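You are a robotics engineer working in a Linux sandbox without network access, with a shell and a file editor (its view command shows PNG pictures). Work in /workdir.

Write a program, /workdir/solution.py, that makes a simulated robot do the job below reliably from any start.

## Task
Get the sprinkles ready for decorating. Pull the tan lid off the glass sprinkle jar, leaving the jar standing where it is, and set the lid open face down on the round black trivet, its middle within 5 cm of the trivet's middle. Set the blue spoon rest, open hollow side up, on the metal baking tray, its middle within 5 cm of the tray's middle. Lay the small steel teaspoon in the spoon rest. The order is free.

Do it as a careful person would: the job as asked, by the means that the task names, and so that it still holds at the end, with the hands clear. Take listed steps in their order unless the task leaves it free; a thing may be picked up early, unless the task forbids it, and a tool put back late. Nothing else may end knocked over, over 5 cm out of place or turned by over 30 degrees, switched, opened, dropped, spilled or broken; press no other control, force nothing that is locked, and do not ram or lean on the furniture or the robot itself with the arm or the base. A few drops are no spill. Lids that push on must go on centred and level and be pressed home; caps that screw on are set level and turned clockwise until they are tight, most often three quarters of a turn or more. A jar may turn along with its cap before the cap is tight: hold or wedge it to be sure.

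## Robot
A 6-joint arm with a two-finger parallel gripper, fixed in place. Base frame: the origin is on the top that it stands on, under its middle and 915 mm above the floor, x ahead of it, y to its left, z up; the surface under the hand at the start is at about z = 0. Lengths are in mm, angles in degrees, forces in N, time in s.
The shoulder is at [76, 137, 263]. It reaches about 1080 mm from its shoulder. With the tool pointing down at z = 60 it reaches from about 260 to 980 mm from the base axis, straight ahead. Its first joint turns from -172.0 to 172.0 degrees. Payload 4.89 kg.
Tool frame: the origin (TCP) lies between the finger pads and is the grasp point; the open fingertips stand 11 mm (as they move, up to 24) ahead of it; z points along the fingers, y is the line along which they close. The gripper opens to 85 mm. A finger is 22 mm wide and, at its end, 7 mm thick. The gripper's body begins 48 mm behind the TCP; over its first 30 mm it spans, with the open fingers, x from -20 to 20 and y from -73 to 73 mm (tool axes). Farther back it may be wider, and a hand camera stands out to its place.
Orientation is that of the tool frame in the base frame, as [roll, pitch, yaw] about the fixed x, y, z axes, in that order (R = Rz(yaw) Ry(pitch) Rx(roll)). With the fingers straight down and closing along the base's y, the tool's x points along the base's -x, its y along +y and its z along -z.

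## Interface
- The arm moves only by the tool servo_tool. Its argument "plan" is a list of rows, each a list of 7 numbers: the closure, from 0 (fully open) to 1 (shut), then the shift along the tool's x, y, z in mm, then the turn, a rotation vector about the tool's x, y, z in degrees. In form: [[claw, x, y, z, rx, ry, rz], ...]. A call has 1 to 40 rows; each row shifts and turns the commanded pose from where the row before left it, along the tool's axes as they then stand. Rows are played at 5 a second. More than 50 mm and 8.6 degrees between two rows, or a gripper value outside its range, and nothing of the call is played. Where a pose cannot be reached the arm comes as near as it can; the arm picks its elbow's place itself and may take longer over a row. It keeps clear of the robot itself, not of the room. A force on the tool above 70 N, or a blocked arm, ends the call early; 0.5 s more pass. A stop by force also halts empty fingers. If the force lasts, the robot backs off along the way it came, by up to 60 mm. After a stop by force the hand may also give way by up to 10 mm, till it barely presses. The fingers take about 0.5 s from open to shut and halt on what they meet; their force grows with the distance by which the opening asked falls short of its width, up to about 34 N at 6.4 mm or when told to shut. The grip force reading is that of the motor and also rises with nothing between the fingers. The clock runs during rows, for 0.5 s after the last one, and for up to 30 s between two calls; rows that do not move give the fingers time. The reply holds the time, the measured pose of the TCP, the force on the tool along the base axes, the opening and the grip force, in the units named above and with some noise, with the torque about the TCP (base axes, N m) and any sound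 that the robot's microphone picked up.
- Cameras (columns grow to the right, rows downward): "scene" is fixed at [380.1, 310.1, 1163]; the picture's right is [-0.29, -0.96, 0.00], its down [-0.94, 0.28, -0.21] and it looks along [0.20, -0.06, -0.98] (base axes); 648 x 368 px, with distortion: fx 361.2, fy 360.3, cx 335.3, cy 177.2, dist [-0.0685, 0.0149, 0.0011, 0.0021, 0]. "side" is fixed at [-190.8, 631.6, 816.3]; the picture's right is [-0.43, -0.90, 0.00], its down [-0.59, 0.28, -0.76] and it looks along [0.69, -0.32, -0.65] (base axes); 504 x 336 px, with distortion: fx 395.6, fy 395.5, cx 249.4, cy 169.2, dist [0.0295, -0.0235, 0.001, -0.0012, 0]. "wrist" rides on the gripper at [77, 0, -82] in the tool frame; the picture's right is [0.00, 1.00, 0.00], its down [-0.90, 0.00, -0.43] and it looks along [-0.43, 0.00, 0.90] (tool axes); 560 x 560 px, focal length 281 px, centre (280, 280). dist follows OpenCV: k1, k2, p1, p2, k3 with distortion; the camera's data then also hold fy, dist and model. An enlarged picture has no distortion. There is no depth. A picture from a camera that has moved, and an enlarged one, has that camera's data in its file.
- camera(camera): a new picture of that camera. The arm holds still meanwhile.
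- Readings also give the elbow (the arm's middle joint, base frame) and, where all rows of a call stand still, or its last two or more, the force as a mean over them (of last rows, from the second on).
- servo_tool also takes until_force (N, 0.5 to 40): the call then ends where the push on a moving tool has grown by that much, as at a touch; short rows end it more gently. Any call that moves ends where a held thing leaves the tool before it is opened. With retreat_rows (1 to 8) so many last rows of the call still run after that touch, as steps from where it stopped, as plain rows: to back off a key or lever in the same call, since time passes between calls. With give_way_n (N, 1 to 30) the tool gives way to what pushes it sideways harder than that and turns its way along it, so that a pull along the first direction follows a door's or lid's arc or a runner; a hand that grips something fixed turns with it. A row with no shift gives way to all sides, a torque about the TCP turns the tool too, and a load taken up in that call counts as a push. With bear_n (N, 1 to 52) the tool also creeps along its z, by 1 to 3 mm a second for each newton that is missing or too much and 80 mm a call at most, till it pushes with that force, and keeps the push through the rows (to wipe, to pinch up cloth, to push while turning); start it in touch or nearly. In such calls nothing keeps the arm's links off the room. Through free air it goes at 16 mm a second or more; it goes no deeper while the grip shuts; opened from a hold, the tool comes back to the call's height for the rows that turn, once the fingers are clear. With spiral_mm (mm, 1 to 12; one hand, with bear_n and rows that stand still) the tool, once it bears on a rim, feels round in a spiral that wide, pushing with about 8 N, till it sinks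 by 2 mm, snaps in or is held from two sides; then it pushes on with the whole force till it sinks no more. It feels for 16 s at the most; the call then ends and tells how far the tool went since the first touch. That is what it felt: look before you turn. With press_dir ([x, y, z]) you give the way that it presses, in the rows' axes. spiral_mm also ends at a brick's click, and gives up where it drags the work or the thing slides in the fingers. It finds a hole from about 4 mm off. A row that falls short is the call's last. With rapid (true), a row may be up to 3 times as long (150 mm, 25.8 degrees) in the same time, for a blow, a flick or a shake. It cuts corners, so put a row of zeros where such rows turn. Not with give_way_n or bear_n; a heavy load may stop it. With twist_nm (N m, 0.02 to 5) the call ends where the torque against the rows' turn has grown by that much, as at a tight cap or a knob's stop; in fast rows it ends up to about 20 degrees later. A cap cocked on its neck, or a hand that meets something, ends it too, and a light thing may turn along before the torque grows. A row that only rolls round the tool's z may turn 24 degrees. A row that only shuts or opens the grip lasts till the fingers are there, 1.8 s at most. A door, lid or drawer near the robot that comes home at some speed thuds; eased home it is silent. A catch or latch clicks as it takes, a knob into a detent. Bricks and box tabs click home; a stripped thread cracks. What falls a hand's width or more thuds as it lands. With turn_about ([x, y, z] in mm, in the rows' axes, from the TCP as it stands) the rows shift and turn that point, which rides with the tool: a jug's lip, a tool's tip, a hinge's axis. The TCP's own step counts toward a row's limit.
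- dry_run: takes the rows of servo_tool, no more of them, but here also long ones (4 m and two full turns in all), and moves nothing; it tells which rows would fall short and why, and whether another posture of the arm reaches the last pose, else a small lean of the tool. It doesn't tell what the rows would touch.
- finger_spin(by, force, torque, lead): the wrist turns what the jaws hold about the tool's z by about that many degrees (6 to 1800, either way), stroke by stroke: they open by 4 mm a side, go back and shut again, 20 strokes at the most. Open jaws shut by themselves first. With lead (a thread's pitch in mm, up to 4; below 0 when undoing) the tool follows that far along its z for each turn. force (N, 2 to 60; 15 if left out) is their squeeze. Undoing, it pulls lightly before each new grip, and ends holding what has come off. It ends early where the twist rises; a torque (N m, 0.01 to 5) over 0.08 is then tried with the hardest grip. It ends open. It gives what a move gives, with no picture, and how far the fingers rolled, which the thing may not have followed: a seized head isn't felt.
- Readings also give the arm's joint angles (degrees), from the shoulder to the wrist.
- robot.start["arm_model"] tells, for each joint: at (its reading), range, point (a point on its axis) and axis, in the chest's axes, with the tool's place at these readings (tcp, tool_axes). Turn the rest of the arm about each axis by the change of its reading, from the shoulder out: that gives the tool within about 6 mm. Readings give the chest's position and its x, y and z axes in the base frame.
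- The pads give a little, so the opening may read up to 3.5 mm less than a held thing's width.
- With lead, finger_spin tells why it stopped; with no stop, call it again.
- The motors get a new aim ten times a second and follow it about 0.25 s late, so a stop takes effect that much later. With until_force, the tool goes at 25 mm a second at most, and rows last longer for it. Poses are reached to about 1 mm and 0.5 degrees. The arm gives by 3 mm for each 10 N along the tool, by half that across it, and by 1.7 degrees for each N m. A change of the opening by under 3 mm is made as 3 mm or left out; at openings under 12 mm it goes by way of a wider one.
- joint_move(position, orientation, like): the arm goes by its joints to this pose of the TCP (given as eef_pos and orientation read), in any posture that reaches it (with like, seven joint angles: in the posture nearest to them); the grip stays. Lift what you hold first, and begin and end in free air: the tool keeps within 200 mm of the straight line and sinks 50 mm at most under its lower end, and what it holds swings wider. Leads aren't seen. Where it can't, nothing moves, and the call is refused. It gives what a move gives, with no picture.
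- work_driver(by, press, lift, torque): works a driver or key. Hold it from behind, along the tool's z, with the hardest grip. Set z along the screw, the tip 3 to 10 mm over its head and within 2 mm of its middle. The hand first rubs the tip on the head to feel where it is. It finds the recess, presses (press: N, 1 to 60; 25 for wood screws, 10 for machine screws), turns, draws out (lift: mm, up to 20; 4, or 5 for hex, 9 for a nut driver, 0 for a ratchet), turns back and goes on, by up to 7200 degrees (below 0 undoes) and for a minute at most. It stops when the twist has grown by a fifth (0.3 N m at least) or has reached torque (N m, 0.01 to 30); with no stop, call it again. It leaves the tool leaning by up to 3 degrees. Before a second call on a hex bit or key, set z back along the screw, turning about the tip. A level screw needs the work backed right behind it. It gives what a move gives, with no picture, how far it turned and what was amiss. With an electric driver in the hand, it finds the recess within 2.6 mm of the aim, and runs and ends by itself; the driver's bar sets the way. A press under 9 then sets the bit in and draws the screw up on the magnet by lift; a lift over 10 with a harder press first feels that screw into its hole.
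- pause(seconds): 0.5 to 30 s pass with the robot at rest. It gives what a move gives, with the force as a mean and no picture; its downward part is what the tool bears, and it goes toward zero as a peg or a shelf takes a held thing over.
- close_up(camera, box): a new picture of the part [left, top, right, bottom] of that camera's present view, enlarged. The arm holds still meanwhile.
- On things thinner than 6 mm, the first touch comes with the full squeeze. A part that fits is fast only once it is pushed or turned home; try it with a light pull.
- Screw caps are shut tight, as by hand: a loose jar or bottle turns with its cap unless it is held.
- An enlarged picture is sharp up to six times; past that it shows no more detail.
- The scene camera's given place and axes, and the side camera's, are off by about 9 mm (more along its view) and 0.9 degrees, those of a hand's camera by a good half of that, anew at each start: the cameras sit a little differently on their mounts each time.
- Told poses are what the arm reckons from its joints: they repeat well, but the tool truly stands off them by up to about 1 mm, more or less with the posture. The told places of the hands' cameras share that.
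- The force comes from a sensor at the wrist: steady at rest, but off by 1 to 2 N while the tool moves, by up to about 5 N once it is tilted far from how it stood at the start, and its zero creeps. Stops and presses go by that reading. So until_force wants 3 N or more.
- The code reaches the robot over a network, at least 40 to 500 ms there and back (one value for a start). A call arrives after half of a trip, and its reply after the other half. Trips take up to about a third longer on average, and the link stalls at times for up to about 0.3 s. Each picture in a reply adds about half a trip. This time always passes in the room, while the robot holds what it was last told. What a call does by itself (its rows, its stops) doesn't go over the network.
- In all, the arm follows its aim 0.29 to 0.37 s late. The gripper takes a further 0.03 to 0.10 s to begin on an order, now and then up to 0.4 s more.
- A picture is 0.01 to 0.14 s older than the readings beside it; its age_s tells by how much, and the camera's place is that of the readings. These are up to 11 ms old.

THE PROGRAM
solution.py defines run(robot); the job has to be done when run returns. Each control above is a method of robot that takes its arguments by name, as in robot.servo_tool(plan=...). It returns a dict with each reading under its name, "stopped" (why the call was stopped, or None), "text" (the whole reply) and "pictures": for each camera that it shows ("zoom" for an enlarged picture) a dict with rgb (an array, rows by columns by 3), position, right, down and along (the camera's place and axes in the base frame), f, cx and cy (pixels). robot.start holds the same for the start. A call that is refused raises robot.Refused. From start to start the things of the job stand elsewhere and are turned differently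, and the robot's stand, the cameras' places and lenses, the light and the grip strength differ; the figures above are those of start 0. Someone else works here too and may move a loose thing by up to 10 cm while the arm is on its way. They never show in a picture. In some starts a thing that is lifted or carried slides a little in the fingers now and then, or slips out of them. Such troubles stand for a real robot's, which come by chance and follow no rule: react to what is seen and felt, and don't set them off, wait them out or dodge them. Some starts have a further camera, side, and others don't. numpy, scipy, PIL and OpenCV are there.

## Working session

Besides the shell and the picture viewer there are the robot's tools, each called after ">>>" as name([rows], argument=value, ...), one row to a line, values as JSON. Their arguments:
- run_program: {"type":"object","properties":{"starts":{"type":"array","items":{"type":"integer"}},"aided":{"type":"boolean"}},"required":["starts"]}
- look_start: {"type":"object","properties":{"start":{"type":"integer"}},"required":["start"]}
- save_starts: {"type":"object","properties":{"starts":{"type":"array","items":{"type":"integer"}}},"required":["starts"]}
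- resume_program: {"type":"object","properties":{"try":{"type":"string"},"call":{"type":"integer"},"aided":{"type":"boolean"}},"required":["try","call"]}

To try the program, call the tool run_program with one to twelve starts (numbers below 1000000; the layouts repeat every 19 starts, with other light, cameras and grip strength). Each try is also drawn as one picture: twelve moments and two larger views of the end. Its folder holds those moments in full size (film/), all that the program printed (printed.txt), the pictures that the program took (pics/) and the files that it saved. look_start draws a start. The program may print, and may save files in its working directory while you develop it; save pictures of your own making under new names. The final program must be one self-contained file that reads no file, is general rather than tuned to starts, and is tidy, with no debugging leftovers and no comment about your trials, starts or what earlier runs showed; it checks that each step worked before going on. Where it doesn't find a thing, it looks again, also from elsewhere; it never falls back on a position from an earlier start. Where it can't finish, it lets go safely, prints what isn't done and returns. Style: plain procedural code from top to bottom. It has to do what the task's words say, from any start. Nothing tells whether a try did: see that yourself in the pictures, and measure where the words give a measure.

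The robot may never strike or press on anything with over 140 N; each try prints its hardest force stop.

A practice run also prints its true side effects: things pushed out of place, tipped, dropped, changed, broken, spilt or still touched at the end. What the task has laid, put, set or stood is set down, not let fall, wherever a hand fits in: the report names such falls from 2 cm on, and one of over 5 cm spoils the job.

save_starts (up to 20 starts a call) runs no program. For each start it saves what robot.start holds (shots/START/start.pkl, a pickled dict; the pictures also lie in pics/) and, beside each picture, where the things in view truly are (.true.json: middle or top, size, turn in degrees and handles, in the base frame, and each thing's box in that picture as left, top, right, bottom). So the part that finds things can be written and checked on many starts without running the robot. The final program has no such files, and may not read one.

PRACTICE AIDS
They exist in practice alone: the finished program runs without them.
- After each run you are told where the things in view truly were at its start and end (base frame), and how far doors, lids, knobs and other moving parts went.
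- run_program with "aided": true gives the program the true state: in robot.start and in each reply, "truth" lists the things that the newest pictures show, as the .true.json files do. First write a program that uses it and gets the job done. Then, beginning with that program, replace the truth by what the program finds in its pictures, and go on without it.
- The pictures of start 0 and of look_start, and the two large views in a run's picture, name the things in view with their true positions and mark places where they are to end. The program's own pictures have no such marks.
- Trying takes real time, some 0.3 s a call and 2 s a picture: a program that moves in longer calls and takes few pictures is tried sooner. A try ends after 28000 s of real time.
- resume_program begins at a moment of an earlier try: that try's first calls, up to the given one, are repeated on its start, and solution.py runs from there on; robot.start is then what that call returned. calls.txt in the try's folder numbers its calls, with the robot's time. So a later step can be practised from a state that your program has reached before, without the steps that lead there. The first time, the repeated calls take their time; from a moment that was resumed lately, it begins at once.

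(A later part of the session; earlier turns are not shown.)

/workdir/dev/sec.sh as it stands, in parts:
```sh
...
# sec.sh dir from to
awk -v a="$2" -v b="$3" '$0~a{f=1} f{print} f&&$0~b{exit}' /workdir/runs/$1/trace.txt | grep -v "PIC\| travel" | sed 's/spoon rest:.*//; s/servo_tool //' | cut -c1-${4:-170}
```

>>> run_program(starts=[2,3,4,6,7,8], aided=true)

```text
start 2: the program ran to its end; ended at 228 s after 130 calls; force stops 0; side effects: none; picture: runs/015_start2/film.png
truly, at the start (base frame, mm): sprinkle jar middle [827.0, -89.0, 47.0], turned -167.0 degrees; lid middle [827.0, -89.0, 97.0], turned -167.0 degrees; trivet top [260.0, -86.0, 18.0], turned 128.0 degrees; spoon rest middle [507.0, -555.0, 14.0], turned -72.0 degrees; baking sheet top [640.0, -251.0, 4.0], turned 137.0 degrees; teaspoon middle [905.0, 14.0, 7.0], turned 135.0 degrees; baking tray middle [640.0, -251.0, 9.0], turned 137.0 degrees; trivet middle [260.0, -86.0, 9.0], turned 128.0 degrees
truly, at the end (base frame, mm): sprinkle jar middle [826.0, -86.0, 47.0], turned -168.0 degrees; lid middle [260.0, -86.0, 31.0], turned 140.0 degrees; trivet top [260.0, -86.0, 18.0], turned 128.0 degrees; spoon rest middle [646.0, -254.0, 18.0], turned -43.0 degrees; baking sheet top [640.0, -251.0, 4.0], turned 137.0 degrees; teaspoon middle [652.0, -264.0, 22.0], turned -44.0 degrees; baking tray middle [640.0, -251.0, 9.0], turned 137.0 degrees; wafer bowl middle [750.0, 28.0, 34.0], turned 135.0 degrees
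Done.

start 3: the program ran to its end; ended at 218 s after 136 calls; force stops 0; side effects: none; picture: runs/015_start3/film.png
truly, at the start (base frame, mm): sprinkle jar middle [882.0, -150.0, 47.0], turned -104.0 degrees; lid middle [882.0, -150.0, 97.0], turned -104.0 degrees; trivet top [416.0, 29.0, 18.0], turned 27.0 degrees; spoon rest middle [505.0, -600.0, 14.0], turned -6.0 degrees; baking sheet top [643.0, -308.0, 4.0], turned -60.0 degrees; teaspoon middle [905.0, 14.0, 7.0], turned 135.0 degrees
truly, at the end (base frame, mm): sprinkle jar middle [882.0, -150.0, 47.0], turned -102.0 degrees; lid middle [416.0, 29.0, 31.0], turned -103.0 degrees; trivet top [416.0, 29.0, 18.0], turned 27.0 degrees; spoon rest middle [635.0, -306.0, 18.0], turned 120.0 degrees; baking sheet top [643.0, -308.0, 4.0], turned -60.0 degrees; teaspoon middle [630.0, -293.0, 22.0], turned 120.0 degrees; baking tray middle [643.0, -308.0, 9.0], turned -60.0 degrees; wafer bowl middle [750.0, 28.0, 34.0], turned 135.0 degrees
Done.

start 4: the program ran to its end; ended at 2283 s after 12531 calls; force stops 0; side effects: sprinkle jar/cap was dropped, not set down; lid was let fall 8 cm into its place; picture: runs/015_start4/film.png
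truly, at the start (base frame, mm): sprinkle jar middle [766.0, 105.0, 47.0], turned -123.0 degrees; lid middle [766.0, 105.0, 97.0], turned -123.0 degrees; trivet top [12.0, 316.0, 19.0], turned -13.0 degrees; spoon rest middle [324.0, -322.0, 14.0], turned -118.0 degrees; baking sheet top [365.0, 66.0, 4.0], turned 123.0 degrees; teaspoon middle [588.0, 427.0, 7.0], turned -39.0 degrees; baking tray middle [365.0, 66.0, 9.0], turned 123.0 degrees
truly, at the end (base frame, mm): sprinkle jar middle [766.0, 104.0, 47.0], turned -123.0 degrees; lid middle [12.0, 318.0, 32.0], turned -41.0 degrees; trivet top [12.0, 316.0, 19.0], turned -13.0 degrees; spoon rest middle [324.0, -322.0, 14.0], turned -118.0 degrees; baking sheet top [365.0, 66.0, 4.0], turned 123.0 degrees; teaspoon middle [588.0, 427.0, 7.0], turned -39.0 degrees; trivet middle [12.0, 316.0, 10.0], turned -13.0 degrees; white cup middle [-124.0, 552.0, 50.0], turned 135.0 degrees; round placemat middle [-48.0, 564.0, 1.0], its own corners [[141.0, 565.0, 1.0], [-48.0, 754.0, 1.0], [-238.0, 564.0, 1.0], [-48.0, 375.0, 1.0]], 100% lying open; plain pretzel middle [217.0, 532.0, 37.0], turned -112.0 degrees; plain pretzel middle [219.0, 533.0, 26.0], turned 55.0 degrees; plain pretzel middle [232.0, 531.0, 20.0], turned 59.0 degrees; plain pretzel middle [227.0, 544.0, 32.0], turned 88.0 degrees; plain pretzel middle [255.0, 516.0, 32.0], turned -148.0 degrees; plain pretzel middle [277.0, 493.0, 39.0], turned 151.0 degrees; plain pretzel middle [240.0, 523.0, 9.0], turned 50.0 degrees
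a move was stopped: stopped in row 30: the held thing left the tool; the commanded pose is now the measured one
the trivet was not found
the trivet was not found
the trivet was not found
the trivet was not found
the tray was not found
the tray was not found
the tray was not found
the tray was not found
the tray was not found
the tray was not found
the spoon rest was not found
the spoon rest was not found
the spoon rest was not found
the spoon rest was not found
the spoon rest was not found
the spoon rest was not found
Not done: the lid is not on the trivet; the spoon rest is not on the tray; the teaspoon is not in the spoon rest

start 6: the program ran to its end; ended at 227 s after 132 calls; force stops 0; side effects: none; picture: runs/015_start6/film.png
truly, at the start (base frame, mm): sprinkle jar middle [744.0, 547.0, 47.0], turned 20.0 degrees; lid middle [744.0, 547.0, 97.0], turned 20.0 degrees; trivet top [285.0, 168.0, 18.0], turned -155.0 degrees; spoon rest middle [639.0, -78.0, 14.0], turned 137.0 degrees; baking sheet top [630.0, 275.0, 4.0], turned -178.0 degrees; teaspoon middle [630.0, 650.0, 7.0], turned 180.0 degrees; wafer bowl middle [510.0, 550.0, 34.0], turned 180.0 degrees; plain pretzel middle [213.0, 501.0, 31.0], turned -178.0 degrees; plain pretzel middle [204.0, 501.0, 35.0], turned 68.0 degrees; plain pretzel middle [197.0, 494.0, 39.0], turned -165.0 degrees; baking tray middle [630.0, 275.0, 9.0], turned -178.0 degrees; plain pretzel middle [214.0, 502.0, 18.0], turned 37.0 degrees; plain pretzel middle [204.0, 548.0, 40.0], turned -66.0 degrees; plain pretzel middle [206.0, 539.0, 28.0], turned 110.0 degrees; plain pretzel middle [214.0, 498.0, 9.0], turned -160.0 degrees; pretzel bag middle [164.0, 508.0, 49.0]
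truly, at the end (base frame, mm): sprinkle jar middle [753.0, 546.0, 47.0], turned 20.0 degrees; lid middle [285.0, 168.0, 31.0], turned 132.0 degrees; trivet top [285.0, 168.0, 18.0], turned -155.0 degrees; spoon rest middle [626.0, 278.0, 18.0], turned -178.0 degrees; baking sheet top [630.0, 275.0, 4.0], turned -178.0 degrees; teaspoon middle [613.0, 279.0, 22.0], turned -178.0 degrees; baking tray middle [630.0, 275.0, 9.0], turned -178.0 degrees; wafer bowl middle [510.0, 550.0, 34.0], turned 180.0 degrees
Done.

start 7: the program ran to its end; ended at 4145 s after 3073 calls; force stops 0; side effects: baking sheet on the floor; baking sheet was pushed out of place; picture: runs/015_start7/film.png
truly, at the start (base frame, mm): sprinkle jar middle [491.0, -379.0, 47.0], turned -66.0 degrees; lid middle [491.0, -379.0, 97.0], turned -66.0 degrees; trivet top [537.0, 271.0, 18.0], turned -50.0 degrees; spoon rest middle [231.0, 214.0, 14.0], turned -51.0 degrees; baking sheet top [315.0, -145.0, 4.0], turned 47.0 degrees; teaspoon middle [580.0, -410.0, 7.0], turned 45.0 degrees; trivet middle [537.0, 271.0, 9.0], turned -50.0 degrees; baking tray middle [315.0, -145.0, 9.0], turned 47.0 degrees; plain pretzel middle [776.0, 6.0, 39.0], turned 60.0 degrees; plain pretzel middle [769.0, -10.0, 31.0], turned 47.0 degrees; plain pretzel middle [776.0, -3.0, 35.0], turned -67.0 degrees; plain pretzel middle [769.0, -11.0, 18.0], turned -98.0 degrees; plain pretzel middle [767.0, -9.0, 9.0], turned 65.0 degrees; plain pretzel middle [778.0, -19.0, 23.0], turned 163.0 degrees; pretzel bag middle [810.0, 20.0, 49.0]; plain pretzel middle [799.0, 28.0, 32.0], turned 123.0 degrees
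truly, at the end (base frame, mm): sprinkle jar middle [500.0, -394.0, 47.0], turned -63.0 degrees; lid middle [538.0, 270.0, 31.0], turned 11.0 degrees; trivet top [537.0, 271.0, 18.0], turned -50.0 degrees; spoon rest middle [328.0, -142.0, 14.0], turned -134.0 degrees; baking sheet top [-252.0, -395.0, -911.0], turned -169.0 degrees; teaspoon middle [322.0, -154.0, 18.0], turned -134.0 degrees; wafer bowl middle [594.0, -255.0, 34.0], turned 45.0 degrees
the tray was not found
the tray was not found
the tray was not found
the tray was not found
the tray was not found
the tray was not found
the tray was not found
the tray was not found
the tray was not found
the tray was not found
the tray was not found
Not done: the spoon rest is not on the tray

start 8: the program ran to its end; ended at 215 s after 136 calls; force stops 0; side effects: none; picture: runs/015_start8/film.png
truly, at the start (base frame, mm): sprinkle jar middle [909.0, -114.0, 47.0], turned 91.0 degrees; lid middle [909.0, -114.0, 97.0], turned 91.0 degrees; trivet top [263.0, -31.0, 18.0], turned -41.0 degrees; spoon rest middle [412.0, -327.0, 14.0], turned 125.0 degrees; baking sheet top [675.0, -216.0, 4.0], turned 137.0 degrees; teaspoon middle [940.0, 49.0, 7.0], turned 135.0 degrees; pretzel bag middle [510.0, 279.0, 49.0]; plain pretzel middle [524.0, 246.0, 39.0], turned 150.0 degrees; plain pretzel middle [534.0, 245.0, 35.0], turned 23.0 degrees; plain pretzel middle [465.0, 284.0, 37.0], turned -112.0 degrees; plain pretzel middle [540.0, 239.0, 31.0], turned 137.0 degrees; plain pretzel middle [503.0, 269.0, 32.0], turned -147.0 degrees; plain pretzel middle [475.0, 297.0, 32.0], turned 88.0 degrees; plain pretzel middle [513.0, 273.0, 26.0], turned -113.0 degrees; plain pretzel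 middle [467.0, 286.0, 25.0], turned 55.0 degrees; plain pretzel middle [504.0, 264.0, 20.0], turned 68.0 degrees
truly, at the end (base frame, mm): sprinkle jar middle [909.0, -113.0, 47.0], turned 90.0 degrees; lid middle [262.0, -32.0, 31.0], turned 1.0 degrees; trivet top [263.0, -31.0, 18.0], turned -41.0 degrees; spoon rest middle [675.0, -210.0, 18.0], turned 137.0 degrees; baking sheet top [675.0, -216.0, 4.0], turned 137.0 degrees; teaspoon middle [667.0, -199.0, 22.0], turned 137.0 degrees; baking tray middle [675.0, -216.0, 9.0], turned 137.0 degrees; wafer bowl middle [785.0, 64.0, 34.0], turned 135.0 degrees
Done.
```

```bash
cd /workdir && head -150 runs/015_start4/trace.txt | grep -v PIC | sed 's/spoon rest:.*//; s/servo_tool //' | cut -c1-210
```

```text
   0.0 search (view, lid, [240.0, 0.0, 0.0], 850) -> ([758.0, 104.3, 85.0] y0 s0.87, [788.0, 97.9, 2.0] y0 s0.77) [1.8s]
   0.0 search (view, trivet, [240.0, 0.0, 0.0], 850) -> ([-3.4, 314.7, 0.0] y0 s0.87) [0.3s]
   0.0 search (view, tray, [240.0, 0.0, 0.0], 850) -> ([353.7, 59.7, 0.0] y124 s0.77, [780.5, -211.6, 0.0] y135 s0.51, [697.9, -214.3, 0.0] y45 s0.40) [6.0s]
   0.0 search (view, spoon rest, [240.0, 0.0, 0.0], 850) -> ([313.3, -327.9, 2.0] y243 s0.96) [1.5s]
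   0.0 search (view, wafer bowl, [240.0, 0.0, 0.0], 850) -> ([526.0, 311.8, 0.0] y0 s0.82, [350.6, 838.9, 0.0] y0 s0.40) [0.5s]
  12.7   n9 [521.1, 130.4, 309.6] [-179.9, -0.1, 128.3] F[0.0, -0.4, -0.1] M[0.06, 0.0, 0.0] w85.1 g0.0  
  12.7 travel (([521.0, 130.3, 310.0], R)) -> True [0.0s]
  17.8   n20 [523.9, 117.1, 309.6] [-179.9, 0.2, -101.5] F[0.1, -0.2, -0.2] M[0.02, 0.02, 0.0] w85.1 g0.0  
  17.8 travel (([524.0, 117.9, 310.0], R)) -> True [0.0s]
  21.1   n12 [609.1, 144.9, 194.0] [-179.9, -20.3, -166.8] F[-0.5, -0.3, -0.3] M[0.0, -0.05, 0.0] w85.1 g0.0  
  21.1 travel (([608.7, 144.6, 194.4], R)) -> True [0.0s]
  21.1 fit_camera_mount ((view, view, view), [525.4, 124.8, 0.0]) -> [-0.3, 0.4, -9.8, -0.2, 0.4, 0.5] [1.3s]
  28.1   n23 [-3.7, 371.5, 201.1] [-179.7, -12.1, -90.0] F[0.4, 0.1, -0.2] M[-0.02, 0.06, -0.02] w85.1 g0.0  
  28.1 travel (([-3.4, 372.5, 204.5], R)) -> True [0.0s]
  28.1 search (view, trivet, [-3.4, 314.7, 0.0], 260) -> ([11.9, 316.1, 0.0] y0 s0.79) [0.2s]
  28.1 locate (trivet) -> [11.9, 316.1, 0.0] y0 s0.79 [0.3s]
  35.5   n31 [780.8, 104.1, 257.9] [179.9, 0.1, -179.7] F[-0.4, 0.3, 0.0] M[-0.04, -0.05, 0.0] w85.1 g0.1  
  35.5 travel (([780.4, 104.3, 257.8], R)) -> True [0.0s]
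  35.5 search (view, lid, [758.0, 104.3, 85.0], 260) -> ([764.5, 104.6, 85.0] y0 s0.77) [0.5s]
  35.5 locate (lid) -> [764.5, 104.6, 85.0] y0 s0.77 [0.6s]
  37.1   n1 [780.8, 104.2, 257.9] [-180.0, 0.1, -179.7] F[-0.13, 0.12, 0.12] M[-0.02, -0.01, -0.01] w85.1 g0.0  
  38.7   n1 [764.4, 104.8, 238.1] [180.0, 0.2, 179.8] F[0.7, -0.3, 0.1] M[0.05, 0.1, -0.02] w85.1 g0.1  
  38.7 travel (([764.5, 104.6, 237.5], R)) -> True [0.0s]
  38.7 approach (lid, [764.5, 104.6, 85.0] y0 s0.77, ([11.9, 316.1, 19.0] y0 s0.00, [11.9, 316.1, 19.0] y15 s0.00, [11.9, 316.1, 19.0] y30 s0.00, [11.9, 316.1, 19.0] y45 s0.00), ()) -> ((0, 180, 0), 180) [0.6s]
  38.7 search (view, lid, [764.5, 104.6, 85.0], 130) -> ([764.1, 104.6, 85.0] y0 s0.71) [0.5s]
  40.2   n1 [763.7, 104.7, 216.7] [179.9, -0.5, 179.8] F[0.2, -0.1, 0.2] M[0.0, 0.03, -0.01] w85.1 g0.0  
  44.4   n9 [764.5, 104.7, 130.4] [-180.0, 0.2, 179.8] F[0.5, -0.3, 0.4] M[0.04, 0.07, 0.01] w85.1 g0.0  
  46.8   n9 [764.7, 104.7, 112.6] [-180.0, 0.3, -179.7] F[0.1, 0.0, 0.4] M[0.01, -0.01, 0.0] w85.1 g0.1  
  46.8 feel_toward ([764.1, 104.6, 112.5], R) -> 0.6 [0.0s]
  46.8 search (view, lid, [764.1, 104.6, 85.0], 7) -> ([763.5, 103.6, 85.0] y0 s0.37) [0.0s]
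  48.1   pause n0 [764.7, 104.7, 112.7] [-180.0, 0.3, -179.7] F[0.12, -0.06, 0.42] M[0.0, 0.01, 0.0] w85.1 g0.0  
  48.1 load () -> 0.42 [0.0s]
  49.8   n1 [764.6, 104.9, 113.1] [180.0, 0.3, -179.6] F[-0.61, 0.2, 0.7] M[-0.01, -0.03, 0.01] w68.8 g21.3  
  49.8 take (lid, [764.5, 104.6, 85.0] y0 s0.77, ([11.9, 316.1, 19.0] y0 s0.00, [11.9, 316.1, 19.0] y15 s0.00, [11.9, 316.1, 19.0] y30 s0.00, [11.9, 316.1, 19.0] y45 s0.00), ()) -> (0, 180, 0) [1.2s]
  51.3   n4 [765.2, 105.8, 114.8] [-175.7, 0.1, -179.6] F[-0.9, -0.5, 4.7] M[0.08, -0.08, 0.0] w68.8 g21.1  pop
            T lid:[766.0, 105.0, 99.0] y-123.0 t4 sprinkle jar:[766.0, 104.0, 47.0] y-123.0 t0 
  52.6   n3 [764.2, 104.8, 120.3] [-179.7, 0.1, -179.7] F[0.1, 0.1, -0.2] M[0.0, 0.03, -0.01] w68.8 g21.3  
            T lid:[765.0, 105.0, 105.0] y-123.0 t0 sprinkle jar:[766.0, 104.0, 47.0] y-123.0 t0 
  53.7   pause n0 [764.2, 104.8, 120.1] [-179.7, 0.1, -179.7] F[0.12, -0.05, -0.45] M[-0.02, 0.02, -0.01] w68.8 g21.1  
            T lid:[765.0, 105.0, 105.0] y-123.0 t0 sprinkle jar:[766.0, 104.0, 47.0] y-123.0 t0 
  53.7 load () -> -0.45 [0.0s]
  53.7 pull_off ([764.1, 104.6, 85.0] y0 s0.71) -> None [0.0s]
  55.1   n3 [764.1, 104.8, 146.3] [-179.7, 0.1, -179.7] F[0.5, 0.2, -0.4] M[-0.05, 0.07, -0.02] w68.8 g21.1  
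            T lid:[765.0, 105.0, 131.0] y-123.0 t0 sprinkle jar:[766.0, 104.0, 47.0] y-123.0 t0 
  61.7   n31 [24.2, 326.6, 146.6] [-179.7, 0.4, -106.9] F[0.3, -0.1, -0.1] M[0.01, 0.07, -0.01] w0.0 g18.2 stopped in row 30: the held thing left the tool; the commanded pose is now the measured one thud
            T lid:[56.0, 351.0, 31.0] y-40.0 t1 sprinkle jar:[766.0, 104.0, 47.0] y-123.0 t0 
  61.7 travel (([11.9, 316.1, 145.5], R), 145.5) RAISED Stuck('a move was stopped: stopped in row 30: the held thing left the tool; the commanded pose is now the measured one')
  61.7 set_down (lid, (0, 180, 0), [764.1, 104.6, 85.0] y0 s0.71, trivet) RAISED Stuck('a move was stopped: stopped in row 30: the held thing left the tool; the commanded pose is now the measured one')
  61.7 lid_step (()) RAISED Stuck('a move was stopped: stopped in row 30: the held thing left the tool; the commanded pose is now the measured one')
  63.2   n1 [24.1, 326.6, 146.5] [-179.8, 0.3, -107.0] F[0.38, 0.18, -0.11] M[-0.02, 0.1, -0.01] w85.1 g0.0  
  64.5   n3 [24.1, 326.5, 176.9] [-179.8, 0.4, -107.0] F[-0.1, -0.1, -0.2] M[0.02, -0.01, 0.0] w85.1 g0.1  
  65.3   n2 [24.2, 326.1, 191.3] [-179.8, 0.4, -107.0] F[0.4, -0.3, -0.4] M[0.03, 0.07, -0.03] w85.1 g0.0  
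  65.3 let_go (lid) -> None [0.0s]
  67.3   n5 [40.9, 366.8, 204.7] [-179.8, -11.9, -119.7] F[-0.2, 0.0, -0.2] M[-0.01, -0.03, -0.01] w85.1 g0.1  
  67.3 travel (([40.8, 366.2, 204.5], R)) -> True [0.0s]
  67.3 search (view, trivet, [11.9, 316.1, 0.0], 260) -> ([11.9, 315.9, 0.0] y0 s0.62) [0.2s]
  67.3 locate (trivet) -> [11.9, 315.9, 0.0] y0 s0.62 [0.3s]
  68.7   n1 [53.0, 375.9, 164.3] [-179.8, -12.0, -120.2] F[0.1, -0.1, 0.1] M[0.0, 0.01, -0.02] w85.1 g0.1  
  68.7 travel (([53.1, 376.7, 164.4], R)) -> True [0.0s]
  68.7 search (view, lid, [24.2, 326.6, 0.0], 260) -> ([54.6, 349.1, 19.0] y0 s0.85) [0.4s]
  68.7 locate (lid) -> [54.6, 349.1, 19.0] y0 s0.85 [0.5s]
  70.2   n1 [52.9, 375.9, 164.5] [-179.8, -11.9, -120.2] F[-0.09, -0.05, 0.24] M[0.01, 0.0, -0.01] w85.1 g0.0  
  72.4   n4 [54.7, 349.1, 171.0] [179.6, -0.2, -120.1] F[-0.2, 0.0, -0.2] M[0.02, -0.02, -0.02] w85.1 g0.1  
  72.4 travel (([54.6, 349.1, 171.5], R)) -> True [0.0s]
  72.4 approach (lid, [54.6, 349.1, 19.0] y0 s0.85, ([11.9, 315.9, 19.0] y0 s0.00, [11.9, 315.9, 19.0] y15 s0.00, [11.9, 315.9, 19.0] y30 s0.00, [11.9, 315.9, 19.0] y45 s0.00), ()) -> ((0, 180, 0), 240) [0.6s]
  72.4 search (view, lid, [54.6, 349.1, 19.0], 130) -> ([55.5, 348.8, 19.0] y0 s0.82) [0.5s]
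  73.9   n1 [55.2, 349.1, 152.2] [-179.7, 0.1, -120.1] F[-0.1, -0.1, 0.7] M[0.03, -0.02, 0.0] w85.1 g0.0  
  78.1   n9 [55.0, 349.5, 64.4] [179.8, 0.2, -120.1] F[-0.2, 0.0, 0.3] M[0.0, -0.02, -0.01] w85.1 g0.1  
  80.6   n9 [56.0, 348.8, 46.5] [179.9, -0.1, -119.9] F[-0.1, -0.3, 0.2] M[0.04, -0.01, 0.0] w85.1 g0.0  
  80.6 feel_toward ([55.5, 348.8, 46.5], R) -> 0.52 [0.0s]
  80.6 search (view, lid, [55.5, 348.8, 19.0], 7) -> ([51.8, 347.6, 19.0] y0 s0.32) [0.1s]
  82.0   pause n0 [56.0, 348.9, 46.6] [179.9, -0.1, -119.9] F[0.06, 0.0, 0.11] M[0.0, 0.02, 0.0] w85.1 g0.0  
  82.0 load () -> 0.11 [0.0s]
  83.7   n1 [56.0, 348.9, 46.6] [179.9, -0.1, -119.9] F[0.01, 0.11, 0.13] M[-0.01, 0.0, 0.0] w68.8 g21.5  
  83.7 take (lid, [54.6, 349.1, 19.0] y0 s0.85, ([11.9, 315.9, 19.0] y0 s0.00, [11.9, 315.9, 19.0] y15 s0.00, [11.9, 315.9, 19.0] y30 s0.00, [11.9, 315.9, 19.0] y45 s0.00), ()) -> (0, 180, 0) [1.2s]
  85.0   n3 [56.1, 349.0, 74.5] [179.9, -0.1, -119.9] F[0.0, 0.3, -0.8] M[-0.03, 0.0, -0.01] w68.8 g22.0  
            T lid:[56.0, 350.0, 59.0] y-41.0 t1 sprinkle jar:[766.0, 104.0, 47.0] y-123.0 t0 
  86.7   n4 [12.1, 315.3, 96.3] [179.9, -0.1, -119.9] F[0.2, -0.3, -0.4] M[0.04, 0.04, 0.01] w68.8 g21.0  
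            T lid:[12.0, 317.0, 81.0] y-41.0 t1 sprinkle jar:[766.0, 104.0, 47.0] y-123.0 t0 
  86.7 travel (([11.9, 315.9, 96.5], R), 74.5) -> True [0.0s]
  86.7 search (view, trivet, [11.9, 315.9, 0.0], 130) -> ([11.4, 315.7, 0.0] y0 s0.59) [0.1s]
  89.2   n4 [12.1, 315.9, 56.1] [179.9, -0.1, -119.9] F[0.3, 0.5, -0.5] M[-0.06, 0.03, 0.01] w68.8 g21.9  
            T lid:[12.0, 317.0, 41.0] y-41.0 t1 sprinkle jar:[766.0, 104.0, 47.0] y-123.0 t0 
  91.2   n9 [12.3, 316.5, 46.3] [179.9, 0.0, -119.9] F[0.1, 0.1, 1.1] M[0.06, -0.01, 0.01] w68.8 g21.4 stopped in row 7: the force on the tool changed by as much as was asked; the commanded pose now lies on the
            T lid:[12.0, 318.0, 32.0] y-41.0 t1 sprinkle jar:[766.0, 104.0, 47.0] y-123.0 t0 
  91.2 feel_toward ([11.9, 315.9, 38.5], R) -> 7.83 [0.0s]
  92.3   n1 [12.2, 316.4, 46.2] [179.9, 0.0, -119.9] F[-0.08, 0.09, 0.13] M[0.0, 0.01, 0.0] w85.1 g0.0  
  93.6   n3 [11.8, 316.0, 76.6] [-179.7, -0.1, -119.9] F[0.3, 0.1, -0.2] M[-0.01, 0.03, -0.02] w85.1 g0.0  
  94.7   n2 [12.0, 316.5, 156.3] [179.8, 0.1, -119.9] F[0.2, 0.7, -0.1] M[-0.11, 0.01, -0.03] w85.1 g0.0  
  94.7 set_down (lid, (0, 180, 0), [55.5, 348.8, 19.0] y0 s0.82, trivet) -> None [0.2s]
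  94.7 lid_step (()) -> False [2.2s]
  94.7 DRY would fall short: row 1 (row 1: the arm would meet the robot's body; short by 30.0 mm and 0.0 degrees; no clear posture reaches the last pose from her
  94.7 DRY would fall short: row 1 (row 1: the arm would meet the robot's body; short by 30.0 mm and 0.0 degrees; no clear posture reaches the last pose from her
  94.7 travel (([18.4, 327.8, 212.0], R)) -> False [0.0s]
  94.7 DRY would fall short: row 1 (row 1: the arm would meet the robot's body; short by 4.0 mm and 0.0 degrees; another posture of the arm reaches the last pose
  94.7 DRY would fall short: row 1 (row 1: the arm would meet the robot's body; short by 4.0 mm and 0.0 degrees; another posture of the arm reaches the last pose
  94.7 travel (([40.2, 365.7, 204.5], R)) -> False [0.0s]
  94.7 DRY would fall short: row 1 (row 1: the arm would meet the robot's body; short by 4.0 mm and 0.0 degrees; another posture of the arm reaches the last pose
  94.7 DRY would fall short: row 1 (row 1: the arm would meet the robot's body; short by 4.0 mm and 0.0 degrees; another posture of the arm reaches the last pose
  94.7 travel (([61.4, 344.6, 204.5], R)) -> False [0.0s]
  94.7 DRY would fall short: row 1 (row 1: the arm would meet the robot's body; short by 4.0 mm and 0.0 degrees; another posture of the arm reaches the last pose
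  94.7 DRY would fall short: row 1 (row 1: the arm would meet the robot's body; short by 4.0 mm and 0.0 degrees; another posture of the arm reaches the last pose
  94.7 travel (([11.4, 373.5, 204.5], R)) -> False [0.0s]
  94.7 DRY would fall short: row 1, 7, 8, 9, 10, 11 (row 1: the arm would meet the robot's body; short by 4.0 mm and 0.0 degrees; no clear posture reaches the la
  94.7 DRY would fall short: row 1, 11, 12 (row 1: the arm would meet the robot's body; short by 4.0 mm and 0.0 degrees; no clear posture reaches the last pose f
  94.7 travel (([23.5, 322.7, 212.0], R)) -> False [0.0s]
  94.7 DRY would fall short: row 1, 8, 9, 10, 11 (row 1: the arm would meet the robot's body; short by 4.0 mm and 0.0 degrees; no clear posture reaches the last 
  94.7 DRY would fall short: row 1, 11, 12 (row 1: the arm would meet the robot's body; short by 4.0 mm and 0.0 degrees; no clear posture reaches the last pose f
  94.7 travel (([11.4, 329.7, 212.0], R)) -> False [0.0s]
  94.7 DRY would fall short: row 1, 10, 11 (row 1: the arm would meet the robot's body; short by 4.0 mm and 0.0 degrees; no clear posture reaches the last pose f
  94.7 DRY would fall short: row 1, 11, 12 (row 1: the arm would meet the robot's body; short by 4.0 mm and 0.0 degrees; no clear posture reaches the last pose f
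  94.7 travel (([69.1, 315.7, 204.5], R)) -> False [0.0s]
  94.7 DRY would fall short: row 1 (row 1: the arm would meet the robot's body; short by 4.0 mm and 0.0 degrees; another posture of the arm reaches the last pose
  94.7 DRY would fall short: row 1 (row 1: the arm would meet the robot's body; short by 4.0 mm and 0.0 degrees; another posture of the arm reaches the last pose
  94.7 travel (([-17.5, 365.7, 204.5], R)) -> False [0.0s]
  94.7 DRY would fall short: row 1, 6, 7, 8, 9, 10, 11 (row 1: the arm would meet the robot's body; short by 4.0 mm and 0.0 degrees; no clear posture reaches the
  94.7 DRY would fall short: row 1, 11, 12 (row 1: the arm would meet the robot's body; short by 4.0 mm and 0.0 degrees; no clear posture reaches the last pose f
  94.7 travel (([25.4, 315.7, 212.0], R)) -> False [0.0s]
  94.7 DRY would fall short: row 1, 8, 9, 10, 11 (row 1: the arm would meet the robot's body; short by 4.0 mm and 0.0 degrees; no clear posture reaches the last 
  94.7 DRY would fall short: row 1, 11, 12 (row 1: the arm would meet the robot's body; short by 4.0 mm and 0.0 degrees; no clear posture reaches the last pose f
  94.7 travel (([4.4, 327.8, 212.0], R)) -> False [0.0s]
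  94.7 DRY would fall short: row 1, 2, 3, 5, 6, 7, 8, 9, 10, 11, 12 (row 1: the arm would meet the robot's body; short by 4.0 mm and 0.0 degrees; no clear postur
  94.7 DRY would fall short: row 1, 11, 12 (row 1: the arm would meet the robot's body; short by 4.0 mm and 0.0 degrees; no clear posture reaches the last pose f
  94.7 travel (([61.4, 286.9, 204.5], R)) -> False [0.0s]
  94.7 DRY would fall short: row 1 (row 1: the arm would meet the robot's body; short by 4.0 mm and 0.0 degrees; another posture of the arm reaches the last pose
  94.7 DRY would fall short: row 1 (row 1: the arm would meet the robot's body; short by 4.0 mm and 0.0 degrees; another posture of the arm reaches the last pose
  94.7 travel (([-38.7, 344.5, 204.5], R)) -> False [0.0s]
  94.7 DRY would fall short: row 1, 2, 3, 4, 5, 6, 7, 8, 9, 10, 11, 12 (row 1: the arm would meet the robot's body; short by 4.0 mm and 0.0 degrees; no clear pos
  94.7 DRY would fall short: row 1, 11, 12 (row 1: the arm would meet the robot's body; short by 4.0 mm and 0.0 degrees; no clear posture reaches the last pose f
  94.7 travel (([-0.8, 322.7, 212.0], R)) -> False [0.0s]
  94.7 DRY would fall short: row 1, 2, 3, 4, 5, 6, 7, 8, 9, 10, 11, 12 (row 1: the arm would meet the robot's body; short by 4.0 mm and 0.0 degrees; no clear pos
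  94.7 DRY would fall short: row 1, 11, 12 (row 1: the arm would meet the robot's body; short by 4.0 mm and 0.0 degrees; no clear posture reaches the last pose f
  94.7 travel (([23.5, 308.7, 212.0], R)) -> False [0.0s]
  94.7 DRY would fall short: row 1, 2, 9, 10, 11, 12 (row 1: the arm would meet the robot's body; short by 4.0 mm and 0.0 degrees; no clear posture reaches the l
  94.7 DRY would fall short: row 1, 11, 12 (row 1: the arm would meet the robot's body; short by 4.0 mm and 0.0 degrees; no clear posture reaches the last pose f
  94.7 travel (([-46.4, 315.6, 204.5], R)) -> False [0.0s]
  94.7 DRY would fall short: row 1, 2, 3, 4, 5, 6, 7, 8, 9, 10, 11, 12 (row 1: the arm would meet the robot's body; short by 4.0 mm and 0.0 degrees; no clear pos
  94.7 DRY would fall short: row 1, 11, 12 (row 1: the arm would meet the robot's body; short by 4.0 mm and 0.0 degrees; no clear posture reaches the last pose f
```

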